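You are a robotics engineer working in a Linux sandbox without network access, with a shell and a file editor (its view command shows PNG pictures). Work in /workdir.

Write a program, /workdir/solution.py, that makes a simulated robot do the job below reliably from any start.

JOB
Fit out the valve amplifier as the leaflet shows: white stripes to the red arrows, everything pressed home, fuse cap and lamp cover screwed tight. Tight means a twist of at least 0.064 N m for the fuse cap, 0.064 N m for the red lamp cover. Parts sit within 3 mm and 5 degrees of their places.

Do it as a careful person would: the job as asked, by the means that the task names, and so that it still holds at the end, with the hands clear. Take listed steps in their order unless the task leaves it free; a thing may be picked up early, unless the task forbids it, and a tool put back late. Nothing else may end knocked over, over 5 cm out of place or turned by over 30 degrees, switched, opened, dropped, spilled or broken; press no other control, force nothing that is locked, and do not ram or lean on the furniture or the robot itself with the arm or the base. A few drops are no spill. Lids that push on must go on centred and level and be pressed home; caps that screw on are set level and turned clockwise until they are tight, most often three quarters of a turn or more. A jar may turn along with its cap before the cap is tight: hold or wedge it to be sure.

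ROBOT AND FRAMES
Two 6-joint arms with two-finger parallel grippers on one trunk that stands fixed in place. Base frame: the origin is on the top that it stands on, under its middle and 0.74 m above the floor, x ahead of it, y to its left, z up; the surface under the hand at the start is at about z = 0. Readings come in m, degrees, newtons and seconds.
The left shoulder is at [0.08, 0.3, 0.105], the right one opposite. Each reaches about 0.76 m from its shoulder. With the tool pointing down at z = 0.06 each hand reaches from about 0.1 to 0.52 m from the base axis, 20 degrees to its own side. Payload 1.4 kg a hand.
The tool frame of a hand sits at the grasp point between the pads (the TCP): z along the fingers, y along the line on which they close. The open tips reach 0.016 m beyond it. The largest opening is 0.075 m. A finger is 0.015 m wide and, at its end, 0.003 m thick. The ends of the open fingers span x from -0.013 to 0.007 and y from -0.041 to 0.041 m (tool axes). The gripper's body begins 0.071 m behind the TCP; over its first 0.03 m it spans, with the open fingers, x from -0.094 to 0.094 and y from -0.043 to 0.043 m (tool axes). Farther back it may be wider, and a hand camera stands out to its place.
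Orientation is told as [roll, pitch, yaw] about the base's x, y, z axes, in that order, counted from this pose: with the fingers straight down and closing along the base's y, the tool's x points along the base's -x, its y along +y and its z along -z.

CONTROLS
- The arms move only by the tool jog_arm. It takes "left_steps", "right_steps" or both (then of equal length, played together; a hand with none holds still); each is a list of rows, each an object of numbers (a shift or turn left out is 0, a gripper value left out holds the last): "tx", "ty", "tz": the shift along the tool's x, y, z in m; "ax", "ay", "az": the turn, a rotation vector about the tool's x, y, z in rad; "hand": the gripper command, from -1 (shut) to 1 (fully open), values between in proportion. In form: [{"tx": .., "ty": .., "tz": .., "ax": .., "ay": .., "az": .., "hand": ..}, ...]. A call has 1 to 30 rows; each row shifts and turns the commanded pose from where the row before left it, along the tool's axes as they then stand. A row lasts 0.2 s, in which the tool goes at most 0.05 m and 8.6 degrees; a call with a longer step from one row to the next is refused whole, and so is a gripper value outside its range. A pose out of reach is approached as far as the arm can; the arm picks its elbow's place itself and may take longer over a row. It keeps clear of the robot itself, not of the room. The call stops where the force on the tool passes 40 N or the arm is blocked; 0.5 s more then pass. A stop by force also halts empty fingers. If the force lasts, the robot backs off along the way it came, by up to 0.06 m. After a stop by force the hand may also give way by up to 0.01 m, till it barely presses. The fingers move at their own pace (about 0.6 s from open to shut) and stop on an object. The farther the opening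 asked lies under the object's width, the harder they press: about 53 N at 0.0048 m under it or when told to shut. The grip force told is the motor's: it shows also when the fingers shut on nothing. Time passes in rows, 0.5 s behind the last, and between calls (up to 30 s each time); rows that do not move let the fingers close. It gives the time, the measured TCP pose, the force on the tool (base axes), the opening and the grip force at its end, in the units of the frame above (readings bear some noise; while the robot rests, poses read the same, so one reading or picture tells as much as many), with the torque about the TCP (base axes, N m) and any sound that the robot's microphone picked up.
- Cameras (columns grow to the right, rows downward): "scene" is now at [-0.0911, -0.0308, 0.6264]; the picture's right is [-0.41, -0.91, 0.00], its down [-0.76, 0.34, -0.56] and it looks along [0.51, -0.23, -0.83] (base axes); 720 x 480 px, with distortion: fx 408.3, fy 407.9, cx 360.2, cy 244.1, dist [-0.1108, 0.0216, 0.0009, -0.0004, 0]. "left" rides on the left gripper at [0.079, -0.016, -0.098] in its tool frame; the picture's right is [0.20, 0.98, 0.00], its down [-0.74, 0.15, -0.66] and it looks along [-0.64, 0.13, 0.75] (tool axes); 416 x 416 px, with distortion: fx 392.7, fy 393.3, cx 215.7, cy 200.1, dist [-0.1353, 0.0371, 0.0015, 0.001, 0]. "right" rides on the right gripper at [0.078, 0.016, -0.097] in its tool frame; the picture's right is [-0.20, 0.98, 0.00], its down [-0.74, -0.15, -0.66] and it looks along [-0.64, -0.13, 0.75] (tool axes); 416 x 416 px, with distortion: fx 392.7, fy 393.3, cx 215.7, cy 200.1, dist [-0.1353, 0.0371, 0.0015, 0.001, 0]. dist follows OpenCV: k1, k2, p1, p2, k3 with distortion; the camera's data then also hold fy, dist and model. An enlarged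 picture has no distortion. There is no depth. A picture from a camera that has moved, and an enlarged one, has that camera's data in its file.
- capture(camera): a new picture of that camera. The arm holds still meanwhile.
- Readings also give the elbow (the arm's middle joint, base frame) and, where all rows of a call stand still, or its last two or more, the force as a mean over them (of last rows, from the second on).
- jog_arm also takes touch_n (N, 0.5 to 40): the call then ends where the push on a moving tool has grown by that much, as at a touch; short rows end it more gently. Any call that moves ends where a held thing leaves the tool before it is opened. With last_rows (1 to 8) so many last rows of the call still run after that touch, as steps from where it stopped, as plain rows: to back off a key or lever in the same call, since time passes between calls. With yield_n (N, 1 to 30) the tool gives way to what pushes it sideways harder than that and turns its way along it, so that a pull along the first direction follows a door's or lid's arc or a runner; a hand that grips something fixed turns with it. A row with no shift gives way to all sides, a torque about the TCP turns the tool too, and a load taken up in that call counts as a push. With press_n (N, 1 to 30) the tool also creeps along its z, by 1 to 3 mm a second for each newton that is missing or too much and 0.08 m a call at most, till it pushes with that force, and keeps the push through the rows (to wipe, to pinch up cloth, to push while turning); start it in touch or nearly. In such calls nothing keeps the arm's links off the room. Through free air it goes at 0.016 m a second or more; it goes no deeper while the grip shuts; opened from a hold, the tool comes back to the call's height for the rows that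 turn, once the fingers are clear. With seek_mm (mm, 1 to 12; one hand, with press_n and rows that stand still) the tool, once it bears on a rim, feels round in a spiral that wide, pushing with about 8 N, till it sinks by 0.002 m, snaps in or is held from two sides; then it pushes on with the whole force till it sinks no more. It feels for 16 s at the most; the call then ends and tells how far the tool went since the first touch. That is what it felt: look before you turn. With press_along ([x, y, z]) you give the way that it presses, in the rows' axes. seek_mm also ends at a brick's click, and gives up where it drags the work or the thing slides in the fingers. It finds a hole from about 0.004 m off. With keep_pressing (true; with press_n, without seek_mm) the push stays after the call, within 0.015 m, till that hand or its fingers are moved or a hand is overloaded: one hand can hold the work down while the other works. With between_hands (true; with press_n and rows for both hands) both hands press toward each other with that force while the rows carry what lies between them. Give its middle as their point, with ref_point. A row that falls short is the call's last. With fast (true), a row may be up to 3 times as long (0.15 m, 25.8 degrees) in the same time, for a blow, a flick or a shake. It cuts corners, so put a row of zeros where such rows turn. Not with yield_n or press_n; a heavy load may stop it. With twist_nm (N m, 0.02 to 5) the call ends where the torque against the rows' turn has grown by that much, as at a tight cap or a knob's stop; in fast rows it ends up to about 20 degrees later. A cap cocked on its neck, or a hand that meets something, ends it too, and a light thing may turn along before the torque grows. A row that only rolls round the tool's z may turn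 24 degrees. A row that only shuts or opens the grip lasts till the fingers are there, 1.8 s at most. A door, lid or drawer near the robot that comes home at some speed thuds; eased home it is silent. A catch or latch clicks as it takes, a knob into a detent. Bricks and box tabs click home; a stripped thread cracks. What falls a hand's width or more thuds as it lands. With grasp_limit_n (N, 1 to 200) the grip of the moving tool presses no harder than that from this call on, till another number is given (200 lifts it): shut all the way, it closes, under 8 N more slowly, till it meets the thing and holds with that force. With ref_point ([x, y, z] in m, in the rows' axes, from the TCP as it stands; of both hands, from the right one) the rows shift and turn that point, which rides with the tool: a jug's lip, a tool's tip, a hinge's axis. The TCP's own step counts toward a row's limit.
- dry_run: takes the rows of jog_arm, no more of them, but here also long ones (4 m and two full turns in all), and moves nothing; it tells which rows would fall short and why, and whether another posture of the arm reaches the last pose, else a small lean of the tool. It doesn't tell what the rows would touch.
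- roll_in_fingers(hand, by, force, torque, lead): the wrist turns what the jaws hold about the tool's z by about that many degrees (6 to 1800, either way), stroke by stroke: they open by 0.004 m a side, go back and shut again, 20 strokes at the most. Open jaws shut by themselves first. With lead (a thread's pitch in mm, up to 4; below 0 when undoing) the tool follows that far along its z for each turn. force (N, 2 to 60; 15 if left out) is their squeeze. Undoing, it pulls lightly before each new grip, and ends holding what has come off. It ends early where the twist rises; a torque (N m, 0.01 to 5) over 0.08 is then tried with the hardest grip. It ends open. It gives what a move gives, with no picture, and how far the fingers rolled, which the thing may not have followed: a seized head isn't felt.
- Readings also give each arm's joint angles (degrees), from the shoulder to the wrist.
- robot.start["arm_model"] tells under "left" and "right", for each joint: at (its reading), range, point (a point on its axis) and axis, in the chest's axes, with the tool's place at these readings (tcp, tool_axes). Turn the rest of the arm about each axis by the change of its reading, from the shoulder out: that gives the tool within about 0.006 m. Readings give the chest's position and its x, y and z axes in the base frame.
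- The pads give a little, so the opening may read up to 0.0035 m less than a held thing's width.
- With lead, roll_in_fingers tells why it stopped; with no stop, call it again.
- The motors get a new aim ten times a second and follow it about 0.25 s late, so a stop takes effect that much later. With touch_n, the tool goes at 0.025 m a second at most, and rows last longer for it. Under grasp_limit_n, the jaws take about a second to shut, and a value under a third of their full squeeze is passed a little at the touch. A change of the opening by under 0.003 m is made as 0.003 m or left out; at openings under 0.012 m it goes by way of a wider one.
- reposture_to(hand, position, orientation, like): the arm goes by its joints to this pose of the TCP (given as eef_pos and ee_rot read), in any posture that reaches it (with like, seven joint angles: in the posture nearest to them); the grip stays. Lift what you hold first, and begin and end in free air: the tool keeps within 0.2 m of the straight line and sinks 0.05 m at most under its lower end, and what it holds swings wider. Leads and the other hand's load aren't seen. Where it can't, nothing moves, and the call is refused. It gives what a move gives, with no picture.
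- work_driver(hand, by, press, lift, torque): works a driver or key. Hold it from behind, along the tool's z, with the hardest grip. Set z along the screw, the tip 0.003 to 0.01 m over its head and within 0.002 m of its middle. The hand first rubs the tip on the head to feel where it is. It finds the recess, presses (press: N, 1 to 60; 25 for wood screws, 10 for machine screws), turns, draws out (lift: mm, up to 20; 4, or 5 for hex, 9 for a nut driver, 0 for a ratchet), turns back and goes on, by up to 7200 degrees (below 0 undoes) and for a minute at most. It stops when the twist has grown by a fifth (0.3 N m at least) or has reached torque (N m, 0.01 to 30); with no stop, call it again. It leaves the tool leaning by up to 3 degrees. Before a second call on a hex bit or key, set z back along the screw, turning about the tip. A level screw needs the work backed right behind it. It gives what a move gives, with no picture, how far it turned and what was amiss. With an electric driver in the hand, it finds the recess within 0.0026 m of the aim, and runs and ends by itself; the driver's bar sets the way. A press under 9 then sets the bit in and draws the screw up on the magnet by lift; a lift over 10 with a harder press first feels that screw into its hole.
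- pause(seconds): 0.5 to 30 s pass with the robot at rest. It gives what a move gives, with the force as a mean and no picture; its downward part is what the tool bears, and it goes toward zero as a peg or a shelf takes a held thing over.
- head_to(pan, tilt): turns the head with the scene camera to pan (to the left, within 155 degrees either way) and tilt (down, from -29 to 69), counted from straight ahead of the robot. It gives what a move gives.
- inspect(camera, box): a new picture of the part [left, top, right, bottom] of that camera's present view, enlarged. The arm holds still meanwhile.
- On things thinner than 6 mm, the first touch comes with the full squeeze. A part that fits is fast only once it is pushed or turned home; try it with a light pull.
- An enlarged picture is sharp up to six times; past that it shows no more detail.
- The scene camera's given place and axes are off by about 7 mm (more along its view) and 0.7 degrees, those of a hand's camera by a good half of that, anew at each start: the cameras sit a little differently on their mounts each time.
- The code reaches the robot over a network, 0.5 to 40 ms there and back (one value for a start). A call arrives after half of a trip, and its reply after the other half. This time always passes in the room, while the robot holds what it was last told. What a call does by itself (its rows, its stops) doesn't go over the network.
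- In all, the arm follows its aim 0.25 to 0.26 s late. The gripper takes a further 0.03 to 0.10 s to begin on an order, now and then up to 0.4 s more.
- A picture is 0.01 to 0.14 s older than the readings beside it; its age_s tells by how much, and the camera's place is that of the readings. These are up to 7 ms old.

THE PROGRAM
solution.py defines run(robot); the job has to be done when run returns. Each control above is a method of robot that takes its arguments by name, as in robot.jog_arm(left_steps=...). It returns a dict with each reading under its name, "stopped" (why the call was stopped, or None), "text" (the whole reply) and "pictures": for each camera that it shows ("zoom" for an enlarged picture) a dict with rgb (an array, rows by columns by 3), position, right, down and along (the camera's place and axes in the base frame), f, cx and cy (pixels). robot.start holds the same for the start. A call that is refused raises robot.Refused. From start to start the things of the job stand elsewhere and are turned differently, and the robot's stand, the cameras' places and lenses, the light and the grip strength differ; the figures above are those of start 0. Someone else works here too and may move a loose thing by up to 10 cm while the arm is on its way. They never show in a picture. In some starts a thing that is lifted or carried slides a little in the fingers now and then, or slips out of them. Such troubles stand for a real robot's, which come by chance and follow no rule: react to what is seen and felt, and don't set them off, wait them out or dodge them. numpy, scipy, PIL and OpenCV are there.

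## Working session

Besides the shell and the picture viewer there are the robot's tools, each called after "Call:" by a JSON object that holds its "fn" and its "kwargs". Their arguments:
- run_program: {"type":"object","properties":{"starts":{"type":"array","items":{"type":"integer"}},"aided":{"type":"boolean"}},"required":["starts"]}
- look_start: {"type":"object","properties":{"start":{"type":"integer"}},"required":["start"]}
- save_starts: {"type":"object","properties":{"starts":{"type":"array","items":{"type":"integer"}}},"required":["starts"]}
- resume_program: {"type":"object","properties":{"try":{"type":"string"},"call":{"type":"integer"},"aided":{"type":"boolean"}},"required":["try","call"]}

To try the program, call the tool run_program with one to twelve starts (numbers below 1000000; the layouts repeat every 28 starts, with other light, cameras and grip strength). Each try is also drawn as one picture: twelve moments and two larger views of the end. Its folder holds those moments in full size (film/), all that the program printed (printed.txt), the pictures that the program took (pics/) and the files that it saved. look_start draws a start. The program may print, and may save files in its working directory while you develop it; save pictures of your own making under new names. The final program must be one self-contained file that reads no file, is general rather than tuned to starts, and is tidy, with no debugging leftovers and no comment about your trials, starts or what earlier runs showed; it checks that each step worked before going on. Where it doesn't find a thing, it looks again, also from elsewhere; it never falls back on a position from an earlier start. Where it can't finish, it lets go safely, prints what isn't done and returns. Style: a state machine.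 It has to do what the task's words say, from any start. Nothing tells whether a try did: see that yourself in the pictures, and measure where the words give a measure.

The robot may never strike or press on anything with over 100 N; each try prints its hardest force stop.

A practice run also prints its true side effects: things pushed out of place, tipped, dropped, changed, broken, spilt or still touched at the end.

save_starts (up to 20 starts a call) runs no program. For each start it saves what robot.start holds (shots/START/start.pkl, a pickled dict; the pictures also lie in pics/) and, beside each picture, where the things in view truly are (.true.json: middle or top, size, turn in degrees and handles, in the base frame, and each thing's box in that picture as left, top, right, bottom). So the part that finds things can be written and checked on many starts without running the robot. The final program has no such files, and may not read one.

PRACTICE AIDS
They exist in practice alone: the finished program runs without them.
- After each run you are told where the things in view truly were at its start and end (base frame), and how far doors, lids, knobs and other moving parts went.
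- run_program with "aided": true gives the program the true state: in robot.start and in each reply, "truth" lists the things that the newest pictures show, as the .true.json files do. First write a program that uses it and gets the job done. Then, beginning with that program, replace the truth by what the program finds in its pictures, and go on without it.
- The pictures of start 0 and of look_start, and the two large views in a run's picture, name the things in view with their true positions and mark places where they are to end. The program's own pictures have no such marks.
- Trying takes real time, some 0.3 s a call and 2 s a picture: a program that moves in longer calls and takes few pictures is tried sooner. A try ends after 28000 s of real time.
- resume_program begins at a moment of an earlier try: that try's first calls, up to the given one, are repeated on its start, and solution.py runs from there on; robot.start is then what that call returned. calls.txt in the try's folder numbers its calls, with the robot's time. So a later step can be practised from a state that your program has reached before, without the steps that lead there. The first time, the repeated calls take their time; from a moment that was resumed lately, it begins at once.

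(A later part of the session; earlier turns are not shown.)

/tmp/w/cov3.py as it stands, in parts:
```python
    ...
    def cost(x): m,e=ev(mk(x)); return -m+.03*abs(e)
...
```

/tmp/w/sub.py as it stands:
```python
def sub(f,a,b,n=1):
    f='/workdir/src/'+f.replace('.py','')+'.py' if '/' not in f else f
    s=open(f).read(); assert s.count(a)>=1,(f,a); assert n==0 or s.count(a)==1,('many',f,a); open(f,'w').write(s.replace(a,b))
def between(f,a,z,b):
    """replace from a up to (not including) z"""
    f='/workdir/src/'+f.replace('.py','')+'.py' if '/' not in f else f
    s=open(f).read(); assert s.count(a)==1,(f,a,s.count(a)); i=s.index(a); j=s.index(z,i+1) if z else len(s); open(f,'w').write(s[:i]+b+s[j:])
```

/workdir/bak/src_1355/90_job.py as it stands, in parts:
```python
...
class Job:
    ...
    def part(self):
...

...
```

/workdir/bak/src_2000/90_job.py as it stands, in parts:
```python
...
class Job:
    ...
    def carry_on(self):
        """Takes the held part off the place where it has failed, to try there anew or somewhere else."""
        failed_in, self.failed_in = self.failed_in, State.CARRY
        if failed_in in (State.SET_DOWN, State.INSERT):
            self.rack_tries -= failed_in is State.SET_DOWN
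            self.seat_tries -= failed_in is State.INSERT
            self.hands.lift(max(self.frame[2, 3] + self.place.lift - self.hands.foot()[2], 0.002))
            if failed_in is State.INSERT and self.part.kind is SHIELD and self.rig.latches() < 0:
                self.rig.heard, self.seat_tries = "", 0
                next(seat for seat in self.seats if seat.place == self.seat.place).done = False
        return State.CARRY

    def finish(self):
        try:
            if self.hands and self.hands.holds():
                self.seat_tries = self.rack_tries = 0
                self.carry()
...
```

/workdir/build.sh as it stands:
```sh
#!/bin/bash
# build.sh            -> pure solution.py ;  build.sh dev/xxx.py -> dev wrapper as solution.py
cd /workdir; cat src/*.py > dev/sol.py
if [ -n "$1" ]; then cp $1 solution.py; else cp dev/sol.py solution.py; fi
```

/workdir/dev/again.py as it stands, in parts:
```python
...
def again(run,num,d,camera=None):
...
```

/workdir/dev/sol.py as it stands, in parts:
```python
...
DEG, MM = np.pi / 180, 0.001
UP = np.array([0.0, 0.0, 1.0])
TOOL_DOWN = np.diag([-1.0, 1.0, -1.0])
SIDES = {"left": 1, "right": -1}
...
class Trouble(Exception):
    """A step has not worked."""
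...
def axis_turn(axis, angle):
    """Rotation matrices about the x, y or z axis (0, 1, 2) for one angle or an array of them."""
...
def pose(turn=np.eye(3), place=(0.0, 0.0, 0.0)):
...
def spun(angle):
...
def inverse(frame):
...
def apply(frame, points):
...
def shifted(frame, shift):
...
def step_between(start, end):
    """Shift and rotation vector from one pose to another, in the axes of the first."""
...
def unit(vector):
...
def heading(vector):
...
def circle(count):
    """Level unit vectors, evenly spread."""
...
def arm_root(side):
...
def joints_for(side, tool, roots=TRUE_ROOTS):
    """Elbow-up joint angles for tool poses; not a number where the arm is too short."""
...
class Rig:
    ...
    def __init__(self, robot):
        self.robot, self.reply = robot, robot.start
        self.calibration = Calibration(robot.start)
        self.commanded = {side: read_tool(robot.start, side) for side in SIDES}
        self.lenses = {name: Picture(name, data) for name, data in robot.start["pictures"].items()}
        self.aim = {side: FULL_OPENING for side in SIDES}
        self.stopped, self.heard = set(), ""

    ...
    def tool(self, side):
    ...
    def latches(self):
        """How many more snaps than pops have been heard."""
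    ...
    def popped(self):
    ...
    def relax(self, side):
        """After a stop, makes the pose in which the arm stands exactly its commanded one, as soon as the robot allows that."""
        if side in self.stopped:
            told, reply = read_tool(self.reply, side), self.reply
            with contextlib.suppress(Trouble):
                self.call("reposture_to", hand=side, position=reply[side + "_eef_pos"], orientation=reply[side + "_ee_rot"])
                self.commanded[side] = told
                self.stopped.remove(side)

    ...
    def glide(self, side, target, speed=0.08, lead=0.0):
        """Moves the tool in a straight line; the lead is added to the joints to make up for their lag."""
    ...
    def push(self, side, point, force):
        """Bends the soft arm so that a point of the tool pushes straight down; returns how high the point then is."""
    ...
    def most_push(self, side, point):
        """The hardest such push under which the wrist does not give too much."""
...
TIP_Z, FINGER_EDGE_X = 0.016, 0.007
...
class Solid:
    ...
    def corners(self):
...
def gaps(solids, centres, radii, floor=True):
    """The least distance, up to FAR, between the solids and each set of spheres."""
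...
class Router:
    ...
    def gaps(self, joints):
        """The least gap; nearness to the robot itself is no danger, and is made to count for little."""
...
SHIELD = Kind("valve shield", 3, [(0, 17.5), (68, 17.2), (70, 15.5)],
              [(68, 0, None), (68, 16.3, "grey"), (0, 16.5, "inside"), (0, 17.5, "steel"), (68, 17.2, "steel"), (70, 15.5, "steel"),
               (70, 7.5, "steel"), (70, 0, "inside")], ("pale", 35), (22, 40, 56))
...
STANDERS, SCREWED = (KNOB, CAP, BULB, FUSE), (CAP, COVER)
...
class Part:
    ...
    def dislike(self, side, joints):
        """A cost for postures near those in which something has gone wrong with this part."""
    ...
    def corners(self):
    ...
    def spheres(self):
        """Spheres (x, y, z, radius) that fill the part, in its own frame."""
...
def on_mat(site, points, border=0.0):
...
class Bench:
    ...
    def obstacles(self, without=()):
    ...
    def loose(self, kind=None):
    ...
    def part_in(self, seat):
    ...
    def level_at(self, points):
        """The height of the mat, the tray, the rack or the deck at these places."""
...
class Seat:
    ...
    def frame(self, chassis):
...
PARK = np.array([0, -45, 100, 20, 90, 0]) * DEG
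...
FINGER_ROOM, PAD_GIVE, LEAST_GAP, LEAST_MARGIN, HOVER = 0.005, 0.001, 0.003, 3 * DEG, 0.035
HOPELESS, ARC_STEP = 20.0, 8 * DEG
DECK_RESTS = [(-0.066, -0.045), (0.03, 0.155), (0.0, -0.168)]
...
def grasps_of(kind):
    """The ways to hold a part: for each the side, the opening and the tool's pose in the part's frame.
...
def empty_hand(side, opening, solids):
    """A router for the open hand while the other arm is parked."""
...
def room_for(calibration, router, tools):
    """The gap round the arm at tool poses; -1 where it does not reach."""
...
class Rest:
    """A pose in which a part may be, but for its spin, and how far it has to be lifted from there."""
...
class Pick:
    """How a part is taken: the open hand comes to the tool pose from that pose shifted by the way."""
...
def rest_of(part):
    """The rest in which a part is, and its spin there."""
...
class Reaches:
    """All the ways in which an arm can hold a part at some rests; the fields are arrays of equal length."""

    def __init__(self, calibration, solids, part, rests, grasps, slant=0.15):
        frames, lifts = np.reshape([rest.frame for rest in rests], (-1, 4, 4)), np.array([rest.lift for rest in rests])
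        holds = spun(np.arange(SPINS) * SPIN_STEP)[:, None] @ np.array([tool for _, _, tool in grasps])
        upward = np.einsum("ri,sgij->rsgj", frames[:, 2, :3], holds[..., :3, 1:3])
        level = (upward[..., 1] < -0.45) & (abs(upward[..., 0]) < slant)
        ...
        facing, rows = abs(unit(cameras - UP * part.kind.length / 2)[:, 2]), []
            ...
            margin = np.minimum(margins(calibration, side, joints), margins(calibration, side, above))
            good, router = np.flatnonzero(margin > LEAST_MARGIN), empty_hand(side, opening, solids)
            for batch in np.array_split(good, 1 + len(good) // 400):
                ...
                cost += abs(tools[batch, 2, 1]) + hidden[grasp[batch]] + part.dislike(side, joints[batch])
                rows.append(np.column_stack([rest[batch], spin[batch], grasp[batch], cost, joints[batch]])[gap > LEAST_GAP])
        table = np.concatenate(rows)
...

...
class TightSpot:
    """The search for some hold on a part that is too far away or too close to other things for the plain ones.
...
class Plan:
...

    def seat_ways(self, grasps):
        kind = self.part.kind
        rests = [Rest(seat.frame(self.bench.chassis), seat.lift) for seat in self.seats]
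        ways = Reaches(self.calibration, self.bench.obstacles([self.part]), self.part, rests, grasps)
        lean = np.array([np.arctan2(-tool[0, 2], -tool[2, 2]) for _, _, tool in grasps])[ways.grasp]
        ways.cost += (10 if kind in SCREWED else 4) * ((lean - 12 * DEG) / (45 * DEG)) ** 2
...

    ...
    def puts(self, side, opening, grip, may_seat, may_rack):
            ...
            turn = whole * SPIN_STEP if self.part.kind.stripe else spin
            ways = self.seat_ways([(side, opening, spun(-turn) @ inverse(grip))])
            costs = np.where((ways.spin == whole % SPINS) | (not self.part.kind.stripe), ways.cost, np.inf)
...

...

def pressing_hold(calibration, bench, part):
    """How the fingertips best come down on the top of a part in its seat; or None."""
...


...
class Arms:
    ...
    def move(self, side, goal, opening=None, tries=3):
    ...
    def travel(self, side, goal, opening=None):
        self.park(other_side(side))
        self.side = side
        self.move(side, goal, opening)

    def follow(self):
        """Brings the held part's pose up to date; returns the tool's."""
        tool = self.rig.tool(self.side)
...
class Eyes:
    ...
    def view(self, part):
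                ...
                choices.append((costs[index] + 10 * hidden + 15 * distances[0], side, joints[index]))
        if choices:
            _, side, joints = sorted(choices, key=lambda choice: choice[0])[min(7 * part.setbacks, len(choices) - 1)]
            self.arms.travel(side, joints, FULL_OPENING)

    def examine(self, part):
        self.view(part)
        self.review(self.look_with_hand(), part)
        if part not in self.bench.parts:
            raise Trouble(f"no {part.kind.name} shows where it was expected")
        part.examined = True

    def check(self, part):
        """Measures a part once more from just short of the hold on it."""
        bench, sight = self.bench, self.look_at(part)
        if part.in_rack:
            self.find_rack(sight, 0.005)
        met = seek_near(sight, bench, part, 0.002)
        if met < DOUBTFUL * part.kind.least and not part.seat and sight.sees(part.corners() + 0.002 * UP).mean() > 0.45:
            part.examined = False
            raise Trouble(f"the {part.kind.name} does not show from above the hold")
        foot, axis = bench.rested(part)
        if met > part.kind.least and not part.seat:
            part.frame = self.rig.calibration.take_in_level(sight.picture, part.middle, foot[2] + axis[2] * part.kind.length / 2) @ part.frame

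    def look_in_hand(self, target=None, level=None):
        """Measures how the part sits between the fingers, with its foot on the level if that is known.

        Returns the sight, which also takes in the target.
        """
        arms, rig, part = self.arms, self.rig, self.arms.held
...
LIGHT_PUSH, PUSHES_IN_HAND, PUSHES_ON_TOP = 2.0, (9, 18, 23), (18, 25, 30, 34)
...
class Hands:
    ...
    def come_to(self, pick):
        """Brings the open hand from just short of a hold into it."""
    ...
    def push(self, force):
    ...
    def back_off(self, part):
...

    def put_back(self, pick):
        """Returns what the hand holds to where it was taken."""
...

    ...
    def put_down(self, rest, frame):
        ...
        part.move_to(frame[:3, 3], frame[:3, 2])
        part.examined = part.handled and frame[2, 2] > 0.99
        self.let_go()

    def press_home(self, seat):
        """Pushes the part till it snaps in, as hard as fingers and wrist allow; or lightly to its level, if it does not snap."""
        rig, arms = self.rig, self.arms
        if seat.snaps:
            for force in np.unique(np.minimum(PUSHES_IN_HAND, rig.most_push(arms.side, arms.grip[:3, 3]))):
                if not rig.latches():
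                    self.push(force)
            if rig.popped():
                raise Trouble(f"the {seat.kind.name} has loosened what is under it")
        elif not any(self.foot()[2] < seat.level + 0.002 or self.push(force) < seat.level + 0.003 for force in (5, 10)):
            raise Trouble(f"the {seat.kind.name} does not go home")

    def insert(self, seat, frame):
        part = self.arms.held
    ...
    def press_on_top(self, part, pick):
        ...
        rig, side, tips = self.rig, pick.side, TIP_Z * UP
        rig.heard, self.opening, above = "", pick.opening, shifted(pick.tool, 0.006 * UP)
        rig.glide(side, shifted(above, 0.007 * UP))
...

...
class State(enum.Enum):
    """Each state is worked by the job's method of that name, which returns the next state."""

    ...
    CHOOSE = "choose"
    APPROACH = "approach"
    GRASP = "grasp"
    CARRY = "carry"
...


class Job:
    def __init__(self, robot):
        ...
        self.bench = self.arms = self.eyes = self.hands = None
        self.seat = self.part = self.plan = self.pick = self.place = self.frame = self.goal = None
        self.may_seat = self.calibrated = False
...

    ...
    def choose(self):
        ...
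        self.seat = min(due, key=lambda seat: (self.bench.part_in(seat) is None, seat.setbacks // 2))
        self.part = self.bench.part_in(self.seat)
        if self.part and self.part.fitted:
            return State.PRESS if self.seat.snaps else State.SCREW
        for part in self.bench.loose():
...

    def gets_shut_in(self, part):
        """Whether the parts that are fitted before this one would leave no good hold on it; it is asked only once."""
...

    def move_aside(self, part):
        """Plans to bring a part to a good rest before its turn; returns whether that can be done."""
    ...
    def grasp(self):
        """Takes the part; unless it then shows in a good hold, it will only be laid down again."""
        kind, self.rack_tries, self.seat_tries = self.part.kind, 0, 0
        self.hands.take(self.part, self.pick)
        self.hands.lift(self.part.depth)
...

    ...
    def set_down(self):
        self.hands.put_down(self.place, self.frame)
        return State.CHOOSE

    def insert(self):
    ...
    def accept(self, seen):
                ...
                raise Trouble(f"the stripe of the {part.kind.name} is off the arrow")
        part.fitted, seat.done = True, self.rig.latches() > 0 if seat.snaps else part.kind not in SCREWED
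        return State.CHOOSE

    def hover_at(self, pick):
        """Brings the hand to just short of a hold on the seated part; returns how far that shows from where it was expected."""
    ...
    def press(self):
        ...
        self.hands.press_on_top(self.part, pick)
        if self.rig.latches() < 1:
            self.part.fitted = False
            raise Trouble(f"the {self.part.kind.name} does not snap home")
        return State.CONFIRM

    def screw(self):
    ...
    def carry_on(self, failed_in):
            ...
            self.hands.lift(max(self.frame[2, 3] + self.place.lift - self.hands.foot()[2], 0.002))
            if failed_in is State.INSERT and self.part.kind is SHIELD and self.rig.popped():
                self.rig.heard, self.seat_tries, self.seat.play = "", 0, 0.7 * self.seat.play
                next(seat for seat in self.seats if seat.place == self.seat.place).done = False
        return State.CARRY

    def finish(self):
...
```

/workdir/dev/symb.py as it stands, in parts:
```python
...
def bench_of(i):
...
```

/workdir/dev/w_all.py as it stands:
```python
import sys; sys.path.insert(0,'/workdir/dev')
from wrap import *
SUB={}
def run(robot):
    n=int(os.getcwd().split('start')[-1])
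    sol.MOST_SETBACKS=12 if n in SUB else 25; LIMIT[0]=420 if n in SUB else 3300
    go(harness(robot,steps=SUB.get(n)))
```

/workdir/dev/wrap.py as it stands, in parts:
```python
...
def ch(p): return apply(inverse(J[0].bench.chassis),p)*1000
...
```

```bash
cd /workdir; cp -r src bak/src_2250; cd /tmp/w; cat > e1.py <<'E'
from sub import *
# resync after each travel
sub('30_rig','''        self.stopped, self.heard = set(), ""''','''        self.adrift, self.heard = set(), ""''')
sub('30_rig','self.stopped','self.adrift',0)
sub('30_rig','''"""After a stop, makes the pose in which the arm stands exactly its commanded one, as soon as the robot allows that."""''',
 '''"""Where the commanded pose is in doubt, makes it exactly that in which the arm stands, as soon as the robot allows that."""''')
sub('80_eyes','''        self.side = side
        self.move(side, goal, opening)
''','''        self.side = side
        self.move(side, goal, opening)
        self.rig.adrift.add(side)
        self.rig.relax(side)
''')
# leeway at put time
sub('70_plan','''    """All the ways in which an arm can hold a part at some rests; the fields are arrays of equal length."""

    def __init__(self, calibration, solids, part, rests, grasps, slant=0.15):''','''    """All the ways in which an arm can hold a part at some rests; the fields are arrays of equal length.

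    The caution is the share of the least gap and margin that is kept to; it is less once the part is in the hand.
    """

    def __init__(self, calibration, solids, part, rests, grasps, slant=0.15, caution=1.0):''')
sub('70_plan','np.flatnonzero(margin > LEAST_MARGIN), empty_hand','np.flatnonzero(margin > caution * LEAST_MARGIN), empty_hand')
sub('70_plan','joints[batch]])[gap > LEAST_GAP])','joints[batch]])[gap > caution * LEAST_GAP])')
sub('70_plan','def seat_ways(self, grasps):','def seat_ways(self, grasps, caution=1.0):')
sub('70_plan','self.part, rests, grasps)\n        lean','self.part, rests, grasps, caution=caution)\n        lean')
sub('70_plan','ways = self.seat_ways([(side, opening, spun(-turn) @ inverse(grip))])','ways = self.seat_ways([(side, opening, spun(-turn) @ inverse(grip))], 0.5)')
# shove
sub('70_plan','HOPELESS, ARC_STEP = 20.0, 8 * DEG','AWKWARD, HOPELESS, ARC_STEP = 8.0, 20.0, 8 * DEG\nSHOVING_OPENING, RUN_UP = 0.006, 0.012')
sub('70_plan','''def pressing_hold(''','''def strokes_for(calibration, bench, part):
    """The straight, free pushes that bring a part to where there is a plain hold on it, best first."""
    solids, spheres, (rest, _) = bench.obstacles([part]), part.spheres(), rest_of(part)
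    ways = circle(8) if part.stands else np.outer((1, -1), unit(part.frame[:3, 2] * (1, 1, 0)))
    lengths = np.arange(0, 0.19, 0.012)
    strokes = ways[:, None] * lengths[:, None]
    room = gaps(solids, apply(part.frame, spheres[:, :3]) + strokes[..., None, :], spheres[:, 3], floor=False)
    ends = part.middle + strokes
    is_free = (room > min(room[0, 0], 0) - 0.002) & on_mat(bench.site, ends, 0.05) & (bench.level_at(ends) > bench.level_at(part.middle) - 0.01)
    free, costs = np.argwhere(np.minimum.accumulate(is_free | (lengths == 0), 1)), np.full(is_free.shape, np.inf)
    holds = Reaches(calibration, solids, part, [Rest(shifted(rest.frame, strokes[way, length])) for way, length in free], grasps_of(part.kind), 0.3)
    np.minimum.at(costs, tuple(free[holds.rest].T), holds.cost)
    costs = np.maximum(costs[:, 1:], costs[:, :-1]) + 4 * lengths[1:]
    return strokes[:, 1:].reshape(-1, 3)[np.argsort(costs, None)[:np.isfinite(costs).sum()]]


def shoving_hold(calibration, bench, part):
    """How the shut fingers best come down behind a part to push it, and the stroke that it is to make; or None for both."""
    pitch, slant, roll = np.random.default_rng(part.setbacks).uniform(-1, 1, (3, 1200)) * np.array([[55], [40], [180]]) * DEG
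    for stroke in strokes_for(calibration, bench, part)[:9:2]:
        way, picks = unit(stroke), []
        behind = part.middle + way * (((part.corners() - part.middle) @ way).min() - RUN_UP)
        for side in SIDES:
            turn = axis_turn(2, heading(behind - arm_root(side))) @ axis_turn(1, pitch) @ axis_turn(0, slant) @ axis_turn(2, roll)
            tools = pose(turn @ TOOL_DOWN, behind) @ pose(place=(0.004 - TIP_Z) * UP)
            ways, room = 0.05 * unit(UP - tools[:, :3, 2]), np.full(len(tools), 0.01)
            for up, along in ((0, 0), (0, 1), (0.5, 0), (1, 0), (0, 0.25), (0, 0.5), (0, 0.75), (0.5, 1), (1, 1)):
                router, left = empty_hand(side, SHOVING_OPENING, bench.obstacles([part] if along else [])), room > 0.0015
                poses = shifted(tools, up * ways + along * (stroke + RUN_UP * way))
                room[left] = np.minimum(room[left], room_for(calibration, router, poses[left]))
            costs = 1 + tools[:, 2, 2] - 200 * room + part.dislike(side, np.nan_to_num(joints_for(side, tools)))
            picks += [Pick(costs[index], side, SHOVING_OPENING, tools[index], ways[index]) for index in np.flatnonzero(room > 0.0015)]
        if picks:
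            return min(picks, key=lambda pick: pick.cost), stroke
    return None, None


def pressing_hold(''')
sub('85_hands','''    def put_back(self, pick):''','''    def shove(self, part, pick, stroke):
        """Pushes a part along with the fingertips, for as long as it gives way."""
        rig, side, way, length = self.rig, pick.side, unit(stroke), np.linalg.norm(stroke) + RUN_UP
        self.come_to(pick)
        for along in np.linspace(0, length, 2 + int(length / 0.02))[1:]:
            rig.glide(side, shifted(pick.tool, along * way), 0.05)
            gone = (rig.tool(side) - pick.tool)[:3, 3] @ way
            if gone < along - 0.008:
                break
        part.frame, part.examined = shifted(part.frame, max(gone - RUN_UP, 0) * way), False
        rig.glide(side, shifted(pick.tool, (gone - 0.008) * way))
        self.back_off(part)
        if gone < length / 2:
            raise Trouble(f"the {part.kind.name} does not give way")

    def put_back(self, pick):''')
sub('90_job','''    APPROACH = "approach"
''','''    MAKE_ROOM = "make_room"
    APPROACH = "approach"
''')
between('90_job','''        if choices:
            _, self.plan''','    def gets_shut_in','''        if choices:
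            _, self.plan, self.pick = min(choices, key=lambda choice: choice[0])
            self.part, self.may_seat = self.plan.part, True
            return State.MAKE_ROOM if self.pick.cost > AWKWARD and self.part.setbacks % 4 == 3 else State.APPROACH
        self.seat.setbacks += 1
        self.part, self.may_seat = min(sure, key=lambda part: part.setbacks), False
        return State.MAKE_ROOM

    def make_room(self):
        """Where a close look shows no good hold on a part, pushes it into the open, or else takes a neighbour away."""
        part, self.goal = self.part, None
        if not part.examined:
            self.eyes.examine(part)
            return State.CHOOSE
        pick, stroke = (None, None) if part.depth else shoving_hold(self.rig.calibration, self.bench, part)
        if pick and part.setbacks < 8:
            self.goal = pick.side, joints_for(pick.side, pick.tool)
            self.arms.travel(pick.side, joints_for(pick.side, shifted(pick.tool, pick.way)), pick.opening)
            self.hands.shove(part, pick, stroke)
            self.seat.setbacks, part.setbacks = self.seat.setbacks + 1, 0
            return State.CHOOSE
        part.setbacks += 1
        near = [(np.linalg.norm(other.middle - part.middle), other) for other in self.bench.loose()]
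        for distance, other in sorted(near, key=lambda entry: entry[0]):
            if 0 < distance < 0.12 and self.move_aside(other):
                return State.APPROACH
        return State.CHOOSE

''')
# a leg that gets nowhere
sub('90_job','''        kind, self.rack_tries, self.seat_tries = self.part.kind, 0, 0
''','''        kind, self.taken_from, self.rack_tries, self.seat_tries = self.part.kind, self.part.frame, 0, 0
''')
sub('90_job','self.place = self.frame = self.goal = None','self.taken_from = self.place = self.frame = self.goal = None')
sub('90_job','''        self.hands.put_down(self.place, self.frame)
        return State.CHOOSE''','''        """Puts the part down; a hold that has left it turned as it was is not tried again."""
        self.hands.put_down(self.place, self.frame)
        if np.linalg.norm(step_between(self.taken_from, self.part.frame)[3:]) < 10 * DEG:
            self.part.shunned.append((self.pick.side, joints_for(self.pick.side, self.pick.tool)))
        return State.CHOOSE''')
# shields: pressed from the top; sounds are counted up to the press
sub('85_hands','''        rig.heard, self.opening, above = "", pick.opening, shifted(pick.tool, 0.006 * UP)''','''        self.opening, above = pick.opening, shifted(pick.tool, 0.006 * UP)''')
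sub('85_hands','''        """Pushes the part till it snaps in, as hard as fingers and wrist allow; or lightly to its level, if it does not snap."""
        rig, arms = self.rig, self.arms
        if seat.snaps:
            for force in np.unique(np.minimum(PUSHES_IN_HAND, rig.most_push(arms.side, arms.grip[:3, 3]))):
                if not rig.latches():
                    self.push(force)
            if rig.popped():
''','''        """Pushes the part till it snaps in, as hard as fingers and wrist allow; or lightly to its level, if it does not snap.

        A shield is left to be pressed from the top, since one that is held may lever its valve loose.
        """
        rig, arms = self.rig, self.arms
        if seat.snaps:
            most = 4 * LIGHT_PUSH if seat.kind is SHIELD else rig.most_push(arms.side, arms.grip[:3, 3])
            for force in np.unique(np.minimum(PUSHES_IN_HAND, most)):
                if not rig.latches():
                    self.push(force)
            if rig.latches() < 0:
''')
sub('85_hands','''        part.examined = part.handled and frame[2, 2] > 0.99
''','''        part.examined, self.rig.heard = part.handled and frame[2, 2] > 0.99, ""
''')
sub('90_job','''        part.fitted, seat.done = True, self.rig.latches() > 0 if seat.snaps else part.kind not in SCREWED
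''','''        part.fitted, seat.done = True, self.rig.latches() > 0 if seat.snaps else part.kind not in SCREWED
        if seat.done:
            self.rig.heard = ""
''')
sub('90_job','''        if self.rig.latches() < 1:
            self.part.fitted = False
''','''        if self.rig.latches() < 1:
            self.part.fitted = False
            if self.part.kind is SHIELD and self.rig.popped():
                self.reopen_valve()
''')
sub('90_job','''            if failed_in is State.INSERT and self.part.kind is SHIELD and self.rig.popped():
                self.rig.heard, self.seat_tries, self.seat.play = "", 0, 0.7 * self.seat.play
                next(seat for seat in self.seats if seat.place == self.seat.place).done = False
        return State.CARRY
''','''            if failed_in is State.INSERT and self.part.kind is SHIELD and self.rig.latches() < 0:
                self.reopen_valve()
        return State.CARRY

    def reopen_valve(self):
        """The valve that a shield has loosened has to be pressed home anew, and the shield then put on more gently."""
        self.seat_tries, self.seat.play = 0, max(0.7 * self.seat.play, 0.0006)
        next(seat for seat in self.seats if seat.place == self.seat.place).done = False
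''')
sub('90_job','''        self.part = self.bench.part_in(self.seat)
        if self.part and self.part.fitted:
''','''        for part in self.bench.loose(SHIELD):
            if part.seat and part.seat is not self.seat and part.seat.place == self.seat.place and self.move_aside(part):
                return State.APPROACH
        self.part = self.bench.part_in(self.seat)
        if self.part and self.part.fitted:
''')
E
python3 e1.py && cd /workdir && grep -n "stopped" src/*.py | cut -c1-150; ./build.sh dev/w_all.py; cat > /tmp/w/sv13.py <<'E'
import sys; sys.path.insert(0,'/workdir/dev')
from symb import *
np.set_printoptions(precision=0,suppress=True,linewidth=200)
for i in map(int,sys.argv[1:]):
    B,C=bench_of(i)
    for p in B.parts:
        if p.depth: continue
        c=Reaches(C,B.obstacles([p]),p,[rest_of(p)[0]],grasps_of(p.kind),.3).cost.min(initial=9)
        if c<9: continue
        t=time.time(); ch=lambda v:apply(inverse(B.chassis),v)*1000
        tight=[k for s in SIDES for k in TightSpot(C,B.obstacles([p]),p,s,PARK,1).picks()]
        t=time.time(); pk,st=shoving_hold(C,B,p)
        print(i,p.kind.name,ch(p.middle),p.frame[:3,2]*100,'tight',len(tight),'%.1f'%min([k.cost for k in tight],default=0),'shove',pk and (pk.side,'%.2f'%pk.cost,pk.tool[:3,2]*100,pk.tool[:3,0]*100,st*1000),'%.0fs'%(time.time()-t),flush=True)
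E
cd dev; export OMP_NUM_THREADS=1 OPENBLAS_NUM_THREADS=1; (python3 /tmp/w/sv13.py $(seq 0 13) > /tmp/w/o1 2>&1 &  python3 /tmp/w/sv13.py $(seq 14 27) > /tmp/w/o2 2>&1; wait); cat /tmp/w/o1 /tmp/w/o2 | sed 's/array//g' | cut -c1-200
```

```text
src/30_rig.py:143:            if reply["stopped"] or "out of reach" in reply["text"]:
src/30_rig.py:146:                if reply["stopped"]:
src/30_rig.py:147:                    raise Trouble(f"the {side} arm has stopped: {reply['stopped']}")
src/30_rig.py:177:        if self.call("jog_arm", **{side + "_steps": [{"hand": self.grip_command(side, opening)}]}, grasp_limit_n=squeeze)["stopped"]
src/85_hands.py:331:            if "left the tool" in str(self.rig.reply["stopped"]):
0 blue capacitor [125. 180.  16.] [-57.  82.   0.] tight 4 9.6 shove None 0s
0 short valve [-215.   69.   14.] [-22.  97.  -2.] tight 11 9.6 shove None 1s
0 short valve [147. 124.  14.] [-100.    7.   -2.] tight 4 9.6 shove None 0s
0 red lamp cover [-211. -120.    9.] [ 37. -92.  -9.] tight 6 9.6 shove None 1s
1 tall valve [193. 308.  15.] [-81. -58.   0.] tight 10 9.2 shove None 0s
1 rectifier valve [171. 237.  18.] [52. 85.  9.] tight 6 9.3 shove None 0s
1 valve shield [ 240. -318.   17.] [ -1. 100.   0.] tight 6 9.4 shove ('right', '-0.22', ([ 83.,  10., -54.]), ([  4., -99., -12.]), ([  0., -72.,  -0.])) 0s
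1 fuse cap [ 265. -356.    9.] [  0.   0. 100.] tight 3 9.6 shove None 0s
1 cream knob [-197.  -43.    9.] [  0.   0. 100.] tight 6 9.7 shove None 3s
2 blue capacitor [174. 251.  17.] [-35. -94.   0.] tight 6 9.2 shove None 0s
2 red lamp cover [ -59. -289.   16.] [ 35. -93.  -7.] tight 12 9.8 shove None 1s
3 short valve [-150.  -82.   14.] [-100.    8.   -2.] tight 6 9.4 shove None 0s
3 short valve [270. 305.  14.] [43. 90. -2.] tight 9 9.4 shove None 0s
3 cream knob [-226.  -97.    9.] [  0.   0. 100.] tight 6 9.9 shove None 3s
4 blue capacitor [144. 159.  16.] [-86.  52.   0.] tight 5 9.4 shove None 0s
4 short valve [136. 114.  14.] [-89.  45.  -2.] tight 9 9.5 shove None 0s
5 fuse cap [-156. -224.    9.] [  0.   0. 100.] tight 6 9.6 shove None 3s
6 short valve [-206.   46.   14.] [-12. -99.  -2.] tight 9 9.6 shove None 0s
6 red lamp cover [  -2. -216.    8.] [ 90. -42.  -7.] tight 3 10.1 shove None 0s
7 blue capacitor [252. 315.  17.] [27. 96.  0.] tight 12 9.3 shove ('left', '-0.73', ([ 53., -27., -81.]), ([-31., -94.,  11.]), ([-20., -69.,  -0.])) 0s
7 short valve [-172. -106.   14.] [-85.  53.  -2.] tight 6 9.3 shove None 0s
7 red lamp cover [  95. -253.   17.] [ -4. 100.  -9.] tight 6 9.7 shove ('right', '-0.22', ([ 46.,   7., -88.]), ([-87.,  20., -44.]), ([  2., -48.,   0.])) 0s
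8 tall valve [-192.  257.   15.] [-11.  99.   0.] tight 10 9.3 shove None 0s
8 rectifier valve [291. 295.  17.] [-19.  98.   9.] tight 6 9.3 shove None 0s
9 blue capacitor [162. 252.  17.] [  6. 100.   0.] tight 2 9.9 shove None 0s
9 red lamp cover [-120.  -15.    9.] [ 67. -74.  -9.] tight 12 9.7 shove None 1s
10 tall valve [139. 196.  16.] [56. 83.  0.] tight 11 9.2 shove None 0s
10 red lamp cover [-163. -122.    9.] [10. 99. -9.] tight 9 9.7 shove ('right', '-0.54', ([  -2.,   -0., -100.]), ([-60.,  80.,   1.]), ([ 6., 60., -0.])) 0s
11 red lamp cover [ -91. -319.   17.] [ 18. -98.  -9.] tight 6 9.9 shove ('right', '-0.76', ([ 11.,  -5., -99.]), ([94., 32.,  9.]), ([ 15., -83.,  -0.])) 0s
11 cream knob [ 211. -258.    9.] [  0.   0. 100.] tight 4 9.6 shove None 1s
11 cream knob [ -33. -222.   14.] [66. 25. 71.] tight 6 9.6 shove None 0s
12 tall valve [130.  87.  15.] [  7. 100.   0.] tight 9 9.3 shove None 0s
12 blue capacitor [ 69. 376.  17.] [100.   4.   0.] tight 5 9.6 shove ('left', '-0.78', ([ 20.,  25., -95.]), ([ 21., -96., -20.]), ([96.,  4.,  0.])) 0s
12 cream knob [-170. -460.    9.] [  0.   0. 100.] tight 6 9.4 shove None 1s
13 blue capacitor [-58. 371.  17.] [-100.    8.    0.] tight 6 9.7 shove None 0s
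13 blue capacitor [ 25. 209.  16.] [100.  -5.   0.] tight 0 0.0 shove None 0s
14 cream knob [ 129. -273.    8.] [  0.   0. 100.] tight 6 9.5 shove None 1s
16 short valve [134.  72.  14.] [10. 99. -2.] tight 6 9.3 shove ('right', '-0.68', ([  7.,  11., -99.]), ([-34.,  94.,   8.]), ([ 11., 107.,  -0.])) 0s
16 valve shield [  89. -477.   18.] [100.   2.   0.] tight 5 9.5 shove None 0s
16 red lamp cover [ 150. -152.    9.] [-96. -27.  -9.] tight 6 9.8 shove None 0s
17 blue capacitor [142. 152.  17.] [100.   3.   0.] tight 12 9.3 shove None 0s
17 cream knob [-208. -113.    9.] [  0.   0. 100.] tight 6 10.2 shove None 3s
18 short valve [-151.  -70.   14.] [-100.   -3.   -2.] tight 6 9.4 shove None 0s
18 valve shield [ 159. -463.   18.] [-96. -28.   0.] tight 6 9.3 shove None 0s
21 valve shield [ 137. -144.   18.] [-100.   -7.    0.] tight 6 9.4 shove None 0s
21 cream knob [  43. -213.   10.] [ 22. -96. -17.] tight 6 9.7 shove None 0s
22 red lamp cover [ 276. -290.    9.] [97. 21. -9.] tight 4 9.9 shove None 0s
23 tall valve [-290.  234.   16.] [86. 51. -3.] tight 12 9.2 shove ('left', '-0.29', ([-29.,  30., -91.]), ([-52.,  75.,  41.]), ([-52., -31.,   0.])) 0s
25 red lamp cover [ 153. -180.    9.] [ 83. -56.  -9.] tight 6 9.8 shove None 0s
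26 fuse cap [-179. -109.    9.] [  0.   0. 100.] tight 9 9.5 shove ('right', '-0.14', ([-56.,   9., -82.]), ([16., 99.,  0.]), ([ 0., 72.,  0.])) 3s
27 short valve [323. 290.  14.] [ 91. -42.  -2.] tight 3 9.7 shove None 0s
27 short valve [134. 189.  14.] [71. 71. -2.] tight 9 9.3 shove None 0s
27 cream knob [  70. -213.   10.] [ 35.  92. -16.] tight 4 9.9 shove None 0s
```

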